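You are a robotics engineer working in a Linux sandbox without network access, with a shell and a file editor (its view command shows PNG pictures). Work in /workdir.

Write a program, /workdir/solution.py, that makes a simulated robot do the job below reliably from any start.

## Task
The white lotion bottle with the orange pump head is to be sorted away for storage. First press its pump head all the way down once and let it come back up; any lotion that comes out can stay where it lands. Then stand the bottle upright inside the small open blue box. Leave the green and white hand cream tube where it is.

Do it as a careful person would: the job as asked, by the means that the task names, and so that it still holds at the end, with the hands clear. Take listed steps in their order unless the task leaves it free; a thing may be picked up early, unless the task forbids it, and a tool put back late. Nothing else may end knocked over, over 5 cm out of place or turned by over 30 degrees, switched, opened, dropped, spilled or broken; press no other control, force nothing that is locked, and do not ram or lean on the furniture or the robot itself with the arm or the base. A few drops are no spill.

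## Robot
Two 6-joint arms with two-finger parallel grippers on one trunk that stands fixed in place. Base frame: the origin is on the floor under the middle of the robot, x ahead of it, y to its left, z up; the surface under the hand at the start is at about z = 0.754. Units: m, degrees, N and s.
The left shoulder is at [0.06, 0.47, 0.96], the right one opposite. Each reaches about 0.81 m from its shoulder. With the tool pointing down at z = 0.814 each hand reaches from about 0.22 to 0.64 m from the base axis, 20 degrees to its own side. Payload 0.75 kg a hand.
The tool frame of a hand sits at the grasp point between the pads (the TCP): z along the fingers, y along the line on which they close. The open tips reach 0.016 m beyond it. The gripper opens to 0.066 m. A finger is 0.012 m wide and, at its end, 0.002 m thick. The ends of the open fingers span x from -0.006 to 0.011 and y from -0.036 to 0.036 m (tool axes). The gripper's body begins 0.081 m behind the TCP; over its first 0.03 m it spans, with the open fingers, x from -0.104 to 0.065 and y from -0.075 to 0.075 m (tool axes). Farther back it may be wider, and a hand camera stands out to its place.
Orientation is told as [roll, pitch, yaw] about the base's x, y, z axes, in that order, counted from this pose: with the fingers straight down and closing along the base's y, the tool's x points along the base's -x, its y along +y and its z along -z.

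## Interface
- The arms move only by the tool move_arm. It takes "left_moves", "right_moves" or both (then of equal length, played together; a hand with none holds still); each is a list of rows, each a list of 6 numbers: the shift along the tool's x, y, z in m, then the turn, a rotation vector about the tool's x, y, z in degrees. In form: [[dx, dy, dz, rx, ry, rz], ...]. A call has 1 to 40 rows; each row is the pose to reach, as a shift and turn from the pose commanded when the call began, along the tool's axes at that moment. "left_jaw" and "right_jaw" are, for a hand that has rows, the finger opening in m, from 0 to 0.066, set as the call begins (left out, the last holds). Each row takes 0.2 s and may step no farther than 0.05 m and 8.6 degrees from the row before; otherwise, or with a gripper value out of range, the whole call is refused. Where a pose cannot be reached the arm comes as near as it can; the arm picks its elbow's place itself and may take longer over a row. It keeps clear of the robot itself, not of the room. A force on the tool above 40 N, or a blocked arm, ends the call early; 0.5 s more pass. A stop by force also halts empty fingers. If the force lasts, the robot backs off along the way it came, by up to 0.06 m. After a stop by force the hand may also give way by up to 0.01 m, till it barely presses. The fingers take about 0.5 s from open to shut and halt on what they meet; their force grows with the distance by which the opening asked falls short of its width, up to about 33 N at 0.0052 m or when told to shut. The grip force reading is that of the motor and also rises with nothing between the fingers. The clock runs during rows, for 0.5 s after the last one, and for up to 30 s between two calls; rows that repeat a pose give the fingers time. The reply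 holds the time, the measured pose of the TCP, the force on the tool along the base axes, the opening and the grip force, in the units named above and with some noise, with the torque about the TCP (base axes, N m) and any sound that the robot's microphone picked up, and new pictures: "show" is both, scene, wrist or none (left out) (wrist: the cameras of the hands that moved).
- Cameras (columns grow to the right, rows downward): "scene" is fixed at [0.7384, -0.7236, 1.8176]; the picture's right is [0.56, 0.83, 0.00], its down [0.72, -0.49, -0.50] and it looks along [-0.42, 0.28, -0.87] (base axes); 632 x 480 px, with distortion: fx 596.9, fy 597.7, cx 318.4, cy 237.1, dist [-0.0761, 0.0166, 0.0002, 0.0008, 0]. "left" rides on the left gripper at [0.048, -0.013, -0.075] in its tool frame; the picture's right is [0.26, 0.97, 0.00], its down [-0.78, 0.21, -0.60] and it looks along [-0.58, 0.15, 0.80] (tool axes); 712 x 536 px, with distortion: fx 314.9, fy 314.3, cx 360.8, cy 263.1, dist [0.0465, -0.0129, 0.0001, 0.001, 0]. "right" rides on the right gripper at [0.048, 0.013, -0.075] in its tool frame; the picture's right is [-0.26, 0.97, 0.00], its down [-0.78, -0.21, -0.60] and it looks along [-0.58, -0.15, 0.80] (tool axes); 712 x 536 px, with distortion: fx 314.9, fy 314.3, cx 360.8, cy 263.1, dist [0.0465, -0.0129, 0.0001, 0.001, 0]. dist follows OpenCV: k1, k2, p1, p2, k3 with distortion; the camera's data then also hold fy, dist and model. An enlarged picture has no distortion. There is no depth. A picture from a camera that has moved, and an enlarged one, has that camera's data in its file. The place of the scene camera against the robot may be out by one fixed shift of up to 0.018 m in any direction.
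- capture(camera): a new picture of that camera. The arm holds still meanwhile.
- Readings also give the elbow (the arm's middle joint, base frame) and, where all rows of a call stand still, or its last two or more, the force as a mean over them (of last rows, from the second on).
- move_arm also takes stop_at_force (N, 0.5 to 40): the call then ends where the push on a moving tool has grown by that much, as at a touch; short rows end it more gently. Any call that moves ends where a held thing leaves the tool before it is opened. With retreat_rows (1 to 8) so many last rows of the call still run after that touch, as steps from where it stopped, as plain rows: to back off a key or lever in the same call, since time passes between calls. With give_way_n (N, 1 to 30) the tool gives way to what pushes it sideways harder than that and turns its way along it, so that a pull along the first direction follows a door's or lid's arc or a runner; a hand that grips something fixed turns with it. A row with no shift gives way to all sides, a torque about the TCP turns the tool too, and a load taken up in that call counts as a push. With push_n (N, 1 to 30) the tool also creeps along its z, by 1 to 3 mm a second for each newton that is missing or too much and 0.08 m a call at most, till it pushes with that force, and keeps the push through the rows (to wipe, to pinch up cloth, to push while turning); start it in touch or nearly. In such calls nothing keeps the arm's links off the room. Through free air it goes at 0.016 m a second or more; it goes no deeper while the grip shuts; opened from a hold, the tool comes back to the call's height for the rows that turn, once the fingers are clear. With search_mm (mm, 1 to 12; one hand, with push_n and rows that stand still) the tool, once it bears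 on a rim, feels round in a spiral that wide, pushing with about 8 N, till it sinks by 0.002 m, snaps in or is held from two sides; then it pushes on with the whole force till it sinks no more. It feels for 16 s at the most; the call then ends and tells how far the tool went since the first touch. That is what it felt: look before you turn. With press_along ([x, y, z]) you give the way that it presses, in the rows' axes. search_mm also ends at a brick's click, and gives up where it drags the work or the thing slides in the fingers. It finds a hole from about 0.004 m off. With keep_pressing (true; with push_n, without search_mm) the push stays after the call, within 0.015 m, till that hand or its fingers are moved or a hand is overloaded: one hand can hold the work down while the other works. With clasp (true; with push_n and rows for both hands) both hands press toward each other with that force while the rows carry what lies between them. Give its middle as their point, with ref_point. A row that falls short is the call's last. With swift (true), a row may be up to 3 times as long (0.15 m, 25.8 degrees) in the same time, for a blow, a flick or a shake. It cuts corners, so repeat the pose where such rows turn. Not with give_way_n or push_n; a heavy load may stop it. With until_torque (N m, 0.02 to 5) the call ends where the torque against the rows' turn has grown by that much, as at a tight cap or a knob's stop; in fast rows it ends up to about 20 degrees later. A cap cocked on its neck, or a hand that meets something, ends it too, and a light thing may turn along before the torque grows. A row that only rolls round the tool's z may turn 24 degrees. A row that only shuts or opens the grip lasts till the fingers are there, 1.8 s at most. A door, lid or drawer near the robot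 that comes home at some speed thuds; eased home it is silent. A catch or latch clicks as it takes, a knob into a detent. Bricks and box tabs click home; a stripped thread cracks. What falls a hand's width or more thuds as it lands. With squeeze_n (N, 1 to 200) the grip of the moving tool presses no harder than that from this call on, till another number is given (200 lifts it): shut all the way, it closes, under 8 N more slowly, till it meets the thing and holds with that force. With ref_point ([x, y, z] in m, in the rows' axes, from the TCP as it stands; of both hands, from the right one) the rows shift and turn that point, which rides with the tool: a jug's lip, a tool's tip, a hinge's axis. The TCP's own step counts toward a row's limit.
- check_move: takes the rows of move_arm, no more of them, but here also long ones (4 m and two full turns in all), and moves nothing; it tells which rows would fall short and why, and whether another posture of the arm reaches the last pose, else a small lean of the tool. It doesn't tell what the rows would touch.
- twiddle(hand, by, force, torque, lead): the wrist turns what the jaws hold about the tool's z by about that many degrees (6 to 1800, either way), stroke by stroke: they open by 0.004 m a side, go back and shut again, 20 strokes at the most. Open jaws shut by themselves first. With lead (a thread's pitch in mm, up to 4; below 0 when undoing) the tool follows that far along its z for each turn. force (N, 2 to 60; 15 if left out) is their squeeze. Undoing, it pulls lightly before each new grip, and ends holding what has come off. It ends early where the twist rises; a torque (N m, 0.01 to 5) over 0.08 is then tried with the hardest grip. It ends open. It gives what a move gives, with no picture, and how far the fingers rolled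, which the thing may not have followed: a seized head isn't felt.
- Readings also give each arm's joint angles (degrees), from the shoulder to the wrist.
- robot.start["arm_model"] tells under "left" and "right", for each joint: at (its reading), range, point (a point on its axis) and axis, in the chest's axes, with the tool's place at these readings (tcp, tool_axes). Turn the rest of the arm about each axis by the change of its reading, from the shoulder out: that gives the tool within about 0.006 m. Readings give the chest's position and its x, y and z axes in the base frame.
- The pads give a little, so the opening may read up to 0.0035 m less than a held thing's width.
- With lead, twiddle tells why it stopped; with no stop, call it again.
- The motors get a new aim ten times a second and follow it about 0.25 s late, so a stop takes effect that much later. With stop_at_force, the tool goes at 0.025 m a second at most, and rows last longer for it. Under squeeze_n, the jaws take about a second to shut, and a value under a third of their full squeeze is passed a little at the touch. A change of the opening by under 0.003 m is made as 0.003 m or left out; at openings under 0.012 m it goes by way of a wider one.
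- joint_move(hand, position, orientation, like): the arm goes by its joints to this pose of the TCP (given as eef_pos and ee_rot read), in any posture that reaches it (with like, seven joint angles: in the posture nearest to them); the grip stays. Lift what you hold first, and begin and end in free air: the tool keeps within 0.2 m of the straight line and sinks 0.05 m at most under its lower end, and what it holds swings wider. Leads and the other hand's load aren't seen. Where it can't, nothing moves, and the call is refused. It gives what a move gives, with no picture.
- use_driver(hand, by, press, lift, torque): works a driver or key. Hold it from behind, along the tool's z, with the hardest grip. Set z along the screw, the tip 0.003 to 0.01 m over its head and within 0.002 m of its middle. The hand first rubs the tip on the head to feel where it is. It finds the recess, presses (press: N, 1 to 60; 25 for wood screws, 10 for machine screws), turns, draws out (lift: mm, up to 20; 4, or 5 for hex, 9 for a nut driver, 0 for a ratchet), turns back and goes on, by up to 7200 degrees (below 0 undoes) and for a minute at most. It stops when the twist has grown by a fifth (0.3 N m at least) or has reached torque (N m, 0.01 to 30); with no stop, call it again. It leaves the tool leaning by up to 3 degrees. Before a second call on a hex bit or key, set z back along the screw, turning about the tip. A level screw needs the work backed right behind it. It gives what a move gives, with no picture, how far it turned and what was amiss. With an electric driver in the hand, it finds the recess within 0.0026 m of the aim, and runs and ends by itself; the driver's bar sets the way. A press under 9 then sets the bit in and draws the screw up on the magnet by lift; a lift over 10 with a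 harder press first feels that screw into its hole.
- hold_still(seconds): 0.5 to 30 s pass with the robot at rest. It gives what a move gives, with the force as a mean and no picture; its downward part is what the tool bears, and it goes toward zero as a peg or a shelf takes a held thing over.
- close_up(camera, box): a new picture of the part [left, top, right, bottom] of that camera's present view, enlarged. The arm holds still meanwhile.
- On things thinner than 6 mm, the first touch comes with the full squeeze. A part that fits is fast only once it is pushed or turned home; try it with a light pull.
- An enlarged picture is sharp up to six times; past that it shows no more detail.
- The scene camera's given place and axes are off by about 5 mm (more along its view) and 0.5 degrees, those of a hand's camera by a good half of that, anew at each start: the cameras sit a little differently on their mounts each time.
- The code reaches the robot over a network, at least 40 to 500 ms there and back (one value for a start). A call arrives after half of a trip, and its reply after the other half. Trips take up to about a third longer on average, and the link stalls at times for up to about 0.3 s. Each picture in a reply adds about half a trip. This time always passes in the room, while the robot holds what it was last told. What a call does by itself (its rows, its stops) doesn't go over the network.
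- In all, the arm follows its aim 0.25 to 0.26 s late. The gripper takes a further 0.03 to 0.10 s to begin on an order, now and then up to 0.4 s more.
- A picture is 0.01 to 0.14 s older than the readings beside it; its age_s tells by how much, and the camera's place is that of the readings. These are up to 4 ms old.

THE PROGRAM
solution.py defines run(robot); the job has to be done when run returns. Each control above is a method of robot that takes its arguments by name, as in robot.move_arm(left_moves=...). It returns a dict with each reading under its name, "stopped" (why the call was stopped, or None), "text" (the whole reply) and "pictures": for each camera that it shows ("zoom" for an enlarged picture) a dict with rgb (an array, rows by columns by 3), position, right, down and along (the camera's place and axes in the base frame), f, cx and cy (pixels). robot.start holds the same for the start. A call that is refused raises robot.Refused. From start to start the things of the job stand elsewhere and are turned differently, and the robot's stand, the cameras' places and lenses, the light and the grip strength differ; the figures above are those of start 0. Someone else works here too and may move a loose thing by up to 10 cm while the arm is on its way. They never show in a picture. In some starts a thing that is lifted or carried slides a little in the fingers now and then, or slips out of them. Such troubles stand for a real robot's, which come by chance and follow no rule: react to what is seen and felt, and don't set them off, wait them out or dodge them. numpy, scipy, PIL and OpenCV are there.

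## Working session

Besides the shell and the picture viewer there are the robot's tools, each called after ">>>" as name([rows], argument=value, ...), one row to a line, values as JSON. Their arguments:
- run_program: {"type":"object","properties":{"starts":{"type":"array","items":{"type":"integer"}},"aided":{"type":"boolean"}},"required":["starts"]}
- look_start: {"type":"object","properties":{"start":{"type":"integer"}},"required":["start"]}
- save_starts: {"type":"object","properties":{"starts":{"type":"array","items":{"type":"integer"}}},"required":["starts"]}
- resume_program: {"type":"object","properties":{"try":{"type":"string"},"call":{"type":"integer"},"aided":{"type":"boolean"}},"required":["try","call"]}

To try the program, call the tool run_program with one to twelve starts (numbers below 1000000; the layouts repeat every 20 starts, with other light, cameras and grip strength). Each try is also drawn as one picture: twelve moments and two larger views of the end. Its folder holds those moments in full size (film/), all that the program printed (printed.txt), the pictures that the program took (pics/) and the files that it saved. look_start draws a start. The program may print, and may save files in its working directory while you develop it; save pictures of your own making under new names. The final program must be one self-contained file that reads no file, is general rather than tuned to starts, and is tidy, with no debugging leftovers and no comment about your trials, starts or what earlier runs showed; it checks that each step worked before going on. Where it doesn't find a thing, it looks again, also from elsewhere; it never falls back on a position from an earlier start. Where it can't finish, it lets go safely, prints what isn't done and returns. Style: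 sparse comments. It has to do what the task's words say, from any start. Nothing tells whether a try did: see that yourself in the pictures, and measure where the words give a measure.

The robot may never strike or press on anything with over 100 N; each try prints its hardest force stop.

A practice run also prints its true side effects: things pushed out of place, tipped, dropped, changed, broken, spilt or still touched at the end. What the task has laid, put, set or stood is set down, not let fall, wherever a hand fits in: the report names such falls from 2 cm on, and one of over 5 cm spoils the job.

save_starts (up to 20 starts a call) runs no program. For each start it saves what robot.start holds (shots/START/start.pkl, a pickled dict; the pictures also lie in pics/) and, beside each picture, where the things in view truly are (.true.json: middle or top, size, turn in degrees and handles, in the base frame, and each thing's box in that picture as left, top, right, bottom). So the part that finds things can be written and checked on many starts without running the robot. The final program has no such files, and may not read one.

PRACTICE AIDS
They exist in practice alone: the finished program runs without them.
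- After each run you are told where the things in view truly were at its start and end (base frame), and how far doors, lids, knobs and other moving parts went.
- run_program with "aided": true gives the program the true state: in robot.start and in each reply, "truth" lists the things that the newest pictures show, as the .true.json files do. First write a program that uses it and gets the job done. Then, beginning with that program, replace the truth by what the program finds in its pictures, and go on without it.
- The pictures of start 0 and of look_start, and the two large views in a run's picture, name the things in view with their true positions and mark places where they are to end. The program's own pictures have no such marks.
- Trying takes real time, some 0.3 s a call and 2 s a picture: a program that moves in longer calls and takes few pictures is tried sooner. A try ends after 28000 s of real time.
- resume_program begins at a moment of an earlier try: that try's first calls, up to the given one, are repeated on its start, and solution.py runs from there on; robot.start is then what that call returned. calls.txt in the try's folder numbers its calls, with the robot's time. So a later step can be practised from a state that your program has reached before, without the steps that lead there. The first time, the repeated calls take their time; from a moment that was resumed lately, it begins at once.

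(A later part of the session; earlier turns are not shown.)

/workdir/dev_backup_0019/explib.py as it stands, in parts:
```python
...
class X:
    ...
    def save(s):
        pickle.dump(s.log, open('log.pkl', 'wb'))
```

View /workdir/runs/077_start68808/film.png

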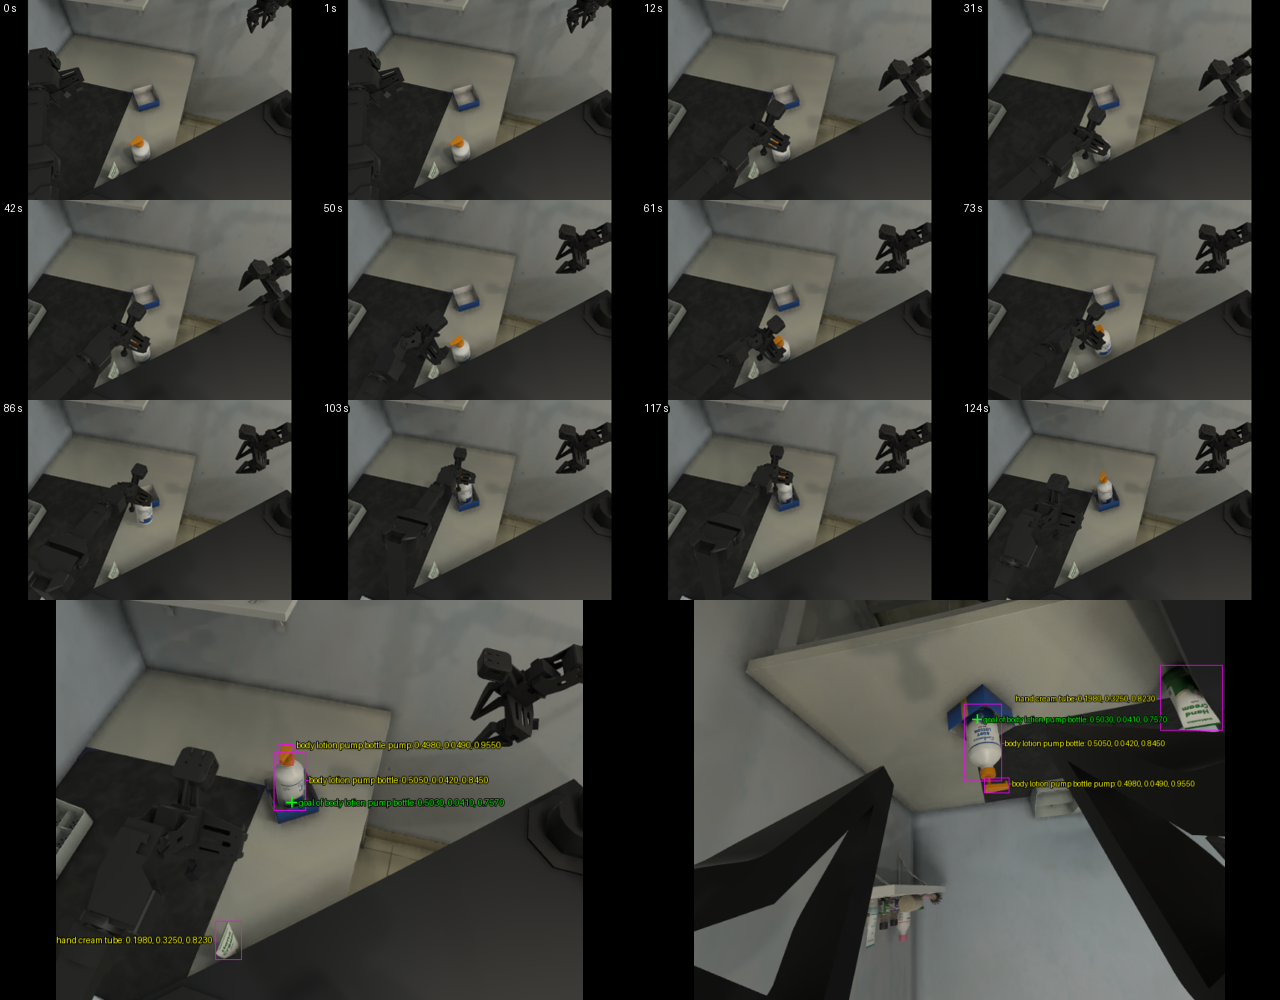

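```bash
cd /workdir && sed -n 1,70p runs/077_start68808/calls.txt | cut -c1-170; grep -n "def press" -A75 solution.py | head -170
```

```text
1 0.4 s capture
2 0.7 s close_up
3 1.0 s capture
4 1.4 s close_up
5 6.0 s move_arm
6 9.8 s move_arm
7 10.0 s capture
8 12.2 s move_arm
9 13.3 s move_arm
10 13.4 s capture
11 15.7 s move_arm
12 17.0 s move_arm
13 18.2 s move_arm
14 19.5 s move_arm
15 19.7 s capture
16 21.1 s move_arm
17 21.3 s capture
18 22.7 s move_arm
19 22.9 s capture
20 24.3 s move_arm
21 24.4 s capture
22 25.8 s move_arm
23 26.0 s capture
24 27.4 s move_arm
25 27.6 s capture
26 29.0 s move_arm
27 29.2 s capture
28 30.6 s move_arm
29 30.7 s capture
30 32.1 s move_arm
31 32.3 s capture
32 33.7 s move_arm
33 33.9 s capture
34 35.3 s move_arm
35 35.5 s capture
36 36.7 s move_arm
37 38.0 s move_arm
38 39.2 s move_arm
39 42.0 s move_arm
40 43.2 s move_arm
41 43.4 s capture
42 43.9 s capture
43 44.3 s close_up
44 44.7 s close_up
45 45.3 s capture
46 47.5 s move_arm
47 49.3 s move_arm
48 50.4 s move_arm
49 50.5 s capture
50 52.7 s move_arm
51 53.8 s move_arm
52 54.0 s capture
53 56.1 s move_arm
54 56.3 s capture
55 58.0 s move_arm
56 59.1 s move_arm
57 60.2 s move_arm
58 61.3 s move_arm
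59 61.4 s capture
60 62.7 s move_arm
61 62.8 s capture
62 64.7 s move_arm
63 64.8 s capture
64 66.8 s move_arm
65 67.0 s capture
66 68.2 s move_arm
67 68.4 s capture
68 69.6 s move_arm
69 69.8 s capture
70 70.1 s close_up
961:    def press_pump(self):
962-        hand, axes = plan_press(self.hands, self.bottle)
963-        self.stand_by(self.other(hand), self.bottle.at(0.1))
964-
965-        def over(height, back=0.0):
966-            return lambda bottle: bottle.at(HEAD_TOP + height, 0.002) - axes @ (FINGER_TIP + [0, 0, back])
967-
968-        self.close_in(hand, axes, over(0.025, 0.04), 0.01, first=True)
969-        self.close_in(hand, axes, over(0.018), 0.003)
970-        self.table_z = self.bottle.at(0)[2]
971-        hand.set_jaw(0)
972-        touch = over(0)(self.bottle)
973-        try:
974-            self.push_home(hand, axes, touch)
975-            self.pressed = True
976-        finally:
977-            self.ease_off(hand, axes, touch)
978-        self.close_in(hand, axes, over(0.025, 0.02), 0.01, first=True)
979-        self.await_rise(hand)
980-
981-    def head_travel(self, hand, depth):
982-        """How far the head is seen to be down, with the fingers at a depth below where they first touch it."""
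983-        if depth < -0.006:
984-            return depth
985-        guess = replace(self.bottle, sunk=float(np.clip(depth, 0, STROKE)))
986-        seen = fit_pump(hand.look(), guess, 0.005, 2, pressed=True)
987-        if not good(seen, 0.25) or flat(seen.collar - guess.collar) > 0.012 or depth > STROKE + 0.012:
988-            raise Setback("the pump isn't under the fingers")
989-        return seen.sunk
990-
991-    def push_home(self, hand, axes, touch):
992-        """Pushes in small steps till the head is seen to be down and a clearly harder push takes it no further."""
993-        sunk, mark, blocked = 0.0, -np.inf, 0.0
994-        for _ in range(60):
995-            step = 0.003 if np.linalg.norm(hand.force) > 26 else 0.005
996-            try:
997-                hand.step_down(step, touch, axes)
998-                sunk = self.head_travel(hand, touch[2] - hand.position[2])
999-            except Setback:
1000-                if sunk < STROKE - 0.002:
1001-                    raise
1002-                return
1003-            mark, blocked = (sunk, 0.0) if sunk > mark + 0.0004 else (mark, blocked + step)
1004-            hard = hand.force[2] > 30 or np.linalg.norm(hand.force) > 35
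1005-            enough = (0.0055 if hard else 0.019) + (0 if sunk > STROKE - 0.0012 else 0.02)
1006-            if sunk > max(STROKE - 0.003, mark - 0.0005) and blocked > enough:
1007-                return
1008-        raise Setback("the pump doesn't go all the way down")
1009-
1010-    @staticmethod
1011-    def ease_off(hand, axes, touch):
1012-        for _ in range(12):
1013-            if hand.position[2] > touch[2] + 0.008:
1014-                break
1015-            hand.step_down(-0.015, touch, axes)
1016-        hand.set_jaw(JAW_OPEN)
1017-
1018-    def await_rise(self, hand):
1019-        for _ in range(6):
1020-            seen = fit_pump(hand.look(), self.bottle, 0.005, 2, pressed=True)
1021-            if not good(seen, 0.5) or seen.sunk < STROKE / 3:
1022-                return
1023-            self.robot.hold_still(seconds=1)
1024-        raise GiveUp("the pump head doesn't come back up")
1025-
1026-    # Carrying
1027-
1028-    def take(self, plan):
1029-        hand, axes = plan.hand, tool_axes(plan.headings[0], plan.tilt)
1030-
1031-        def behind(back, height=0.0):
1032-            return lambda bottle: bottle.collar + height * UP - axes @ (PAD_MIDDLE + [0, 0, back])
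1033-
1034-        back = min(0.08 / -axes[2, 2], 0.13)
1035-        self.close_in(hand, axes, behind(back, 0.085 + back * axes[2, 2]), 0.006, first=True)
1036-        self.close_in(hand, axes, behind(0.06), 0.004)
```

```bash
cd /workdir && python3 -c "
from PIL import Image, ImageDraw
import glob
ds=[d for d in sorted(glob.glob('runs/077_*')) if '68808' not in d]
W=Image.new('RGB',(3*528,3*400))
for i,d in enumerate(ds):
    im=Image.open(d+'/film.png').convert('RGB').crop((56,600,584,1000))
    ImageDraw.Draw(im).text((4,4),d[-5:],fill=(255,255,255))
    W.paste(im,((i%3)*528,(i//3)*400))
W.save('dev/ends077.png')
"; grep -n "#" solution.py | cut -c1-150; echo ---; grep -n -E "open\(|imwrite|\.save\(|pickle|truth|print\(|^import|^from" solution.py; cmp solution.py runs/077_start68808/solution.py && echo same
```

```text
17:# The bottle, in heights above its foot.
32:# Narrow enough for the full squeeze on the collar, too wide to pinch the head of a bottle that slips.
34:# A finger's outline in tool axes, y counted from its pad: inner edge, tip, outer ridge.
81:# Convex parts about the collar's middle, with the nozzle along x.
436:# Easy distances from shoulder to wrist; beyond them the joints' friction reads as a large force.
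805:    # Looking
927:    # Moving
959:    # Pressing
1026:    # Carrying
1094:                # Stay short: far out, the loaded arm can push but hardly pull back.
1156:                # Bearing down on the head would work the pump.
---
2:from contextlib import suppress
3:from dataclasses import dataclass, replace
4:from itertools import product
6:import cv2
7:import numpy as np
8:from scipy.ndimage import map_coordinates
9:from scipy.optimize import least_squares
10:from scipy.spatial.transform import Rotation
1301:                print("Trying again:", setback)
1310:            print("Stopping:", trouble)
1312:        print("Not done: the pump hasn't been pressed all the way down.")
1314:        print("Not done: the bottle doesn't stand in the blue box.")
same
```

View /workdir/dev/ends077.png

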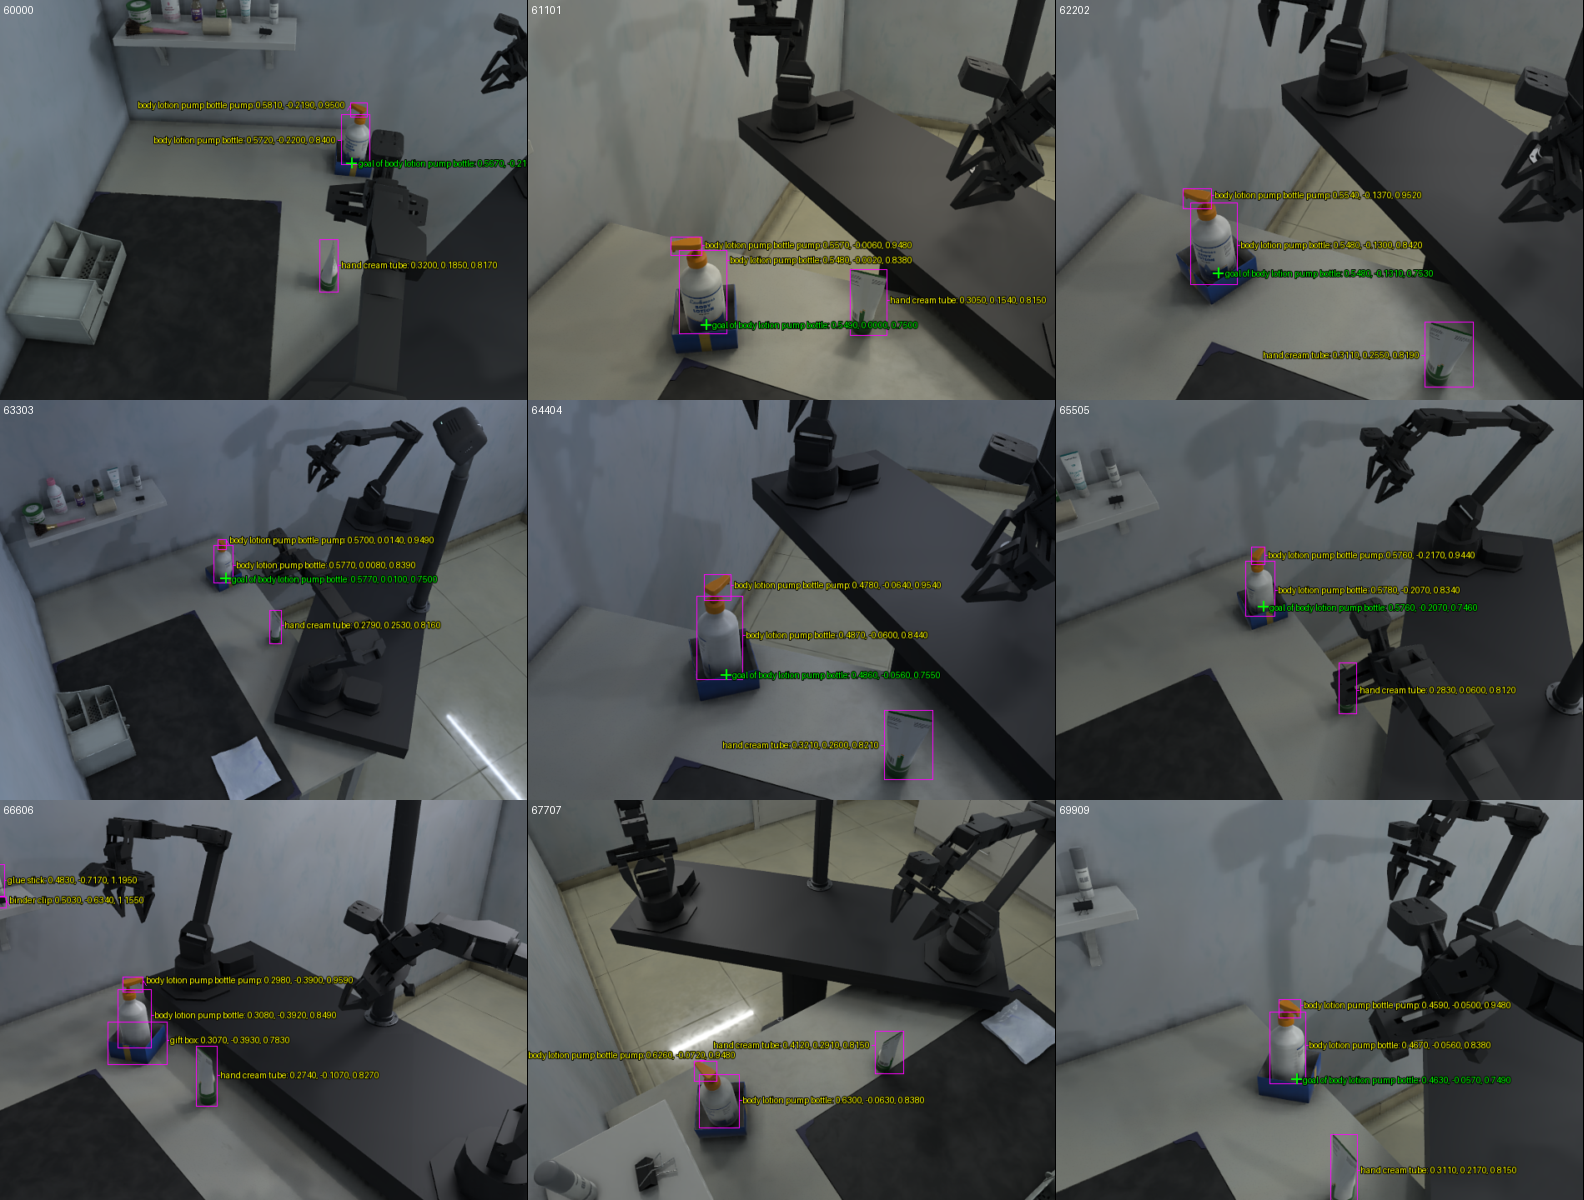

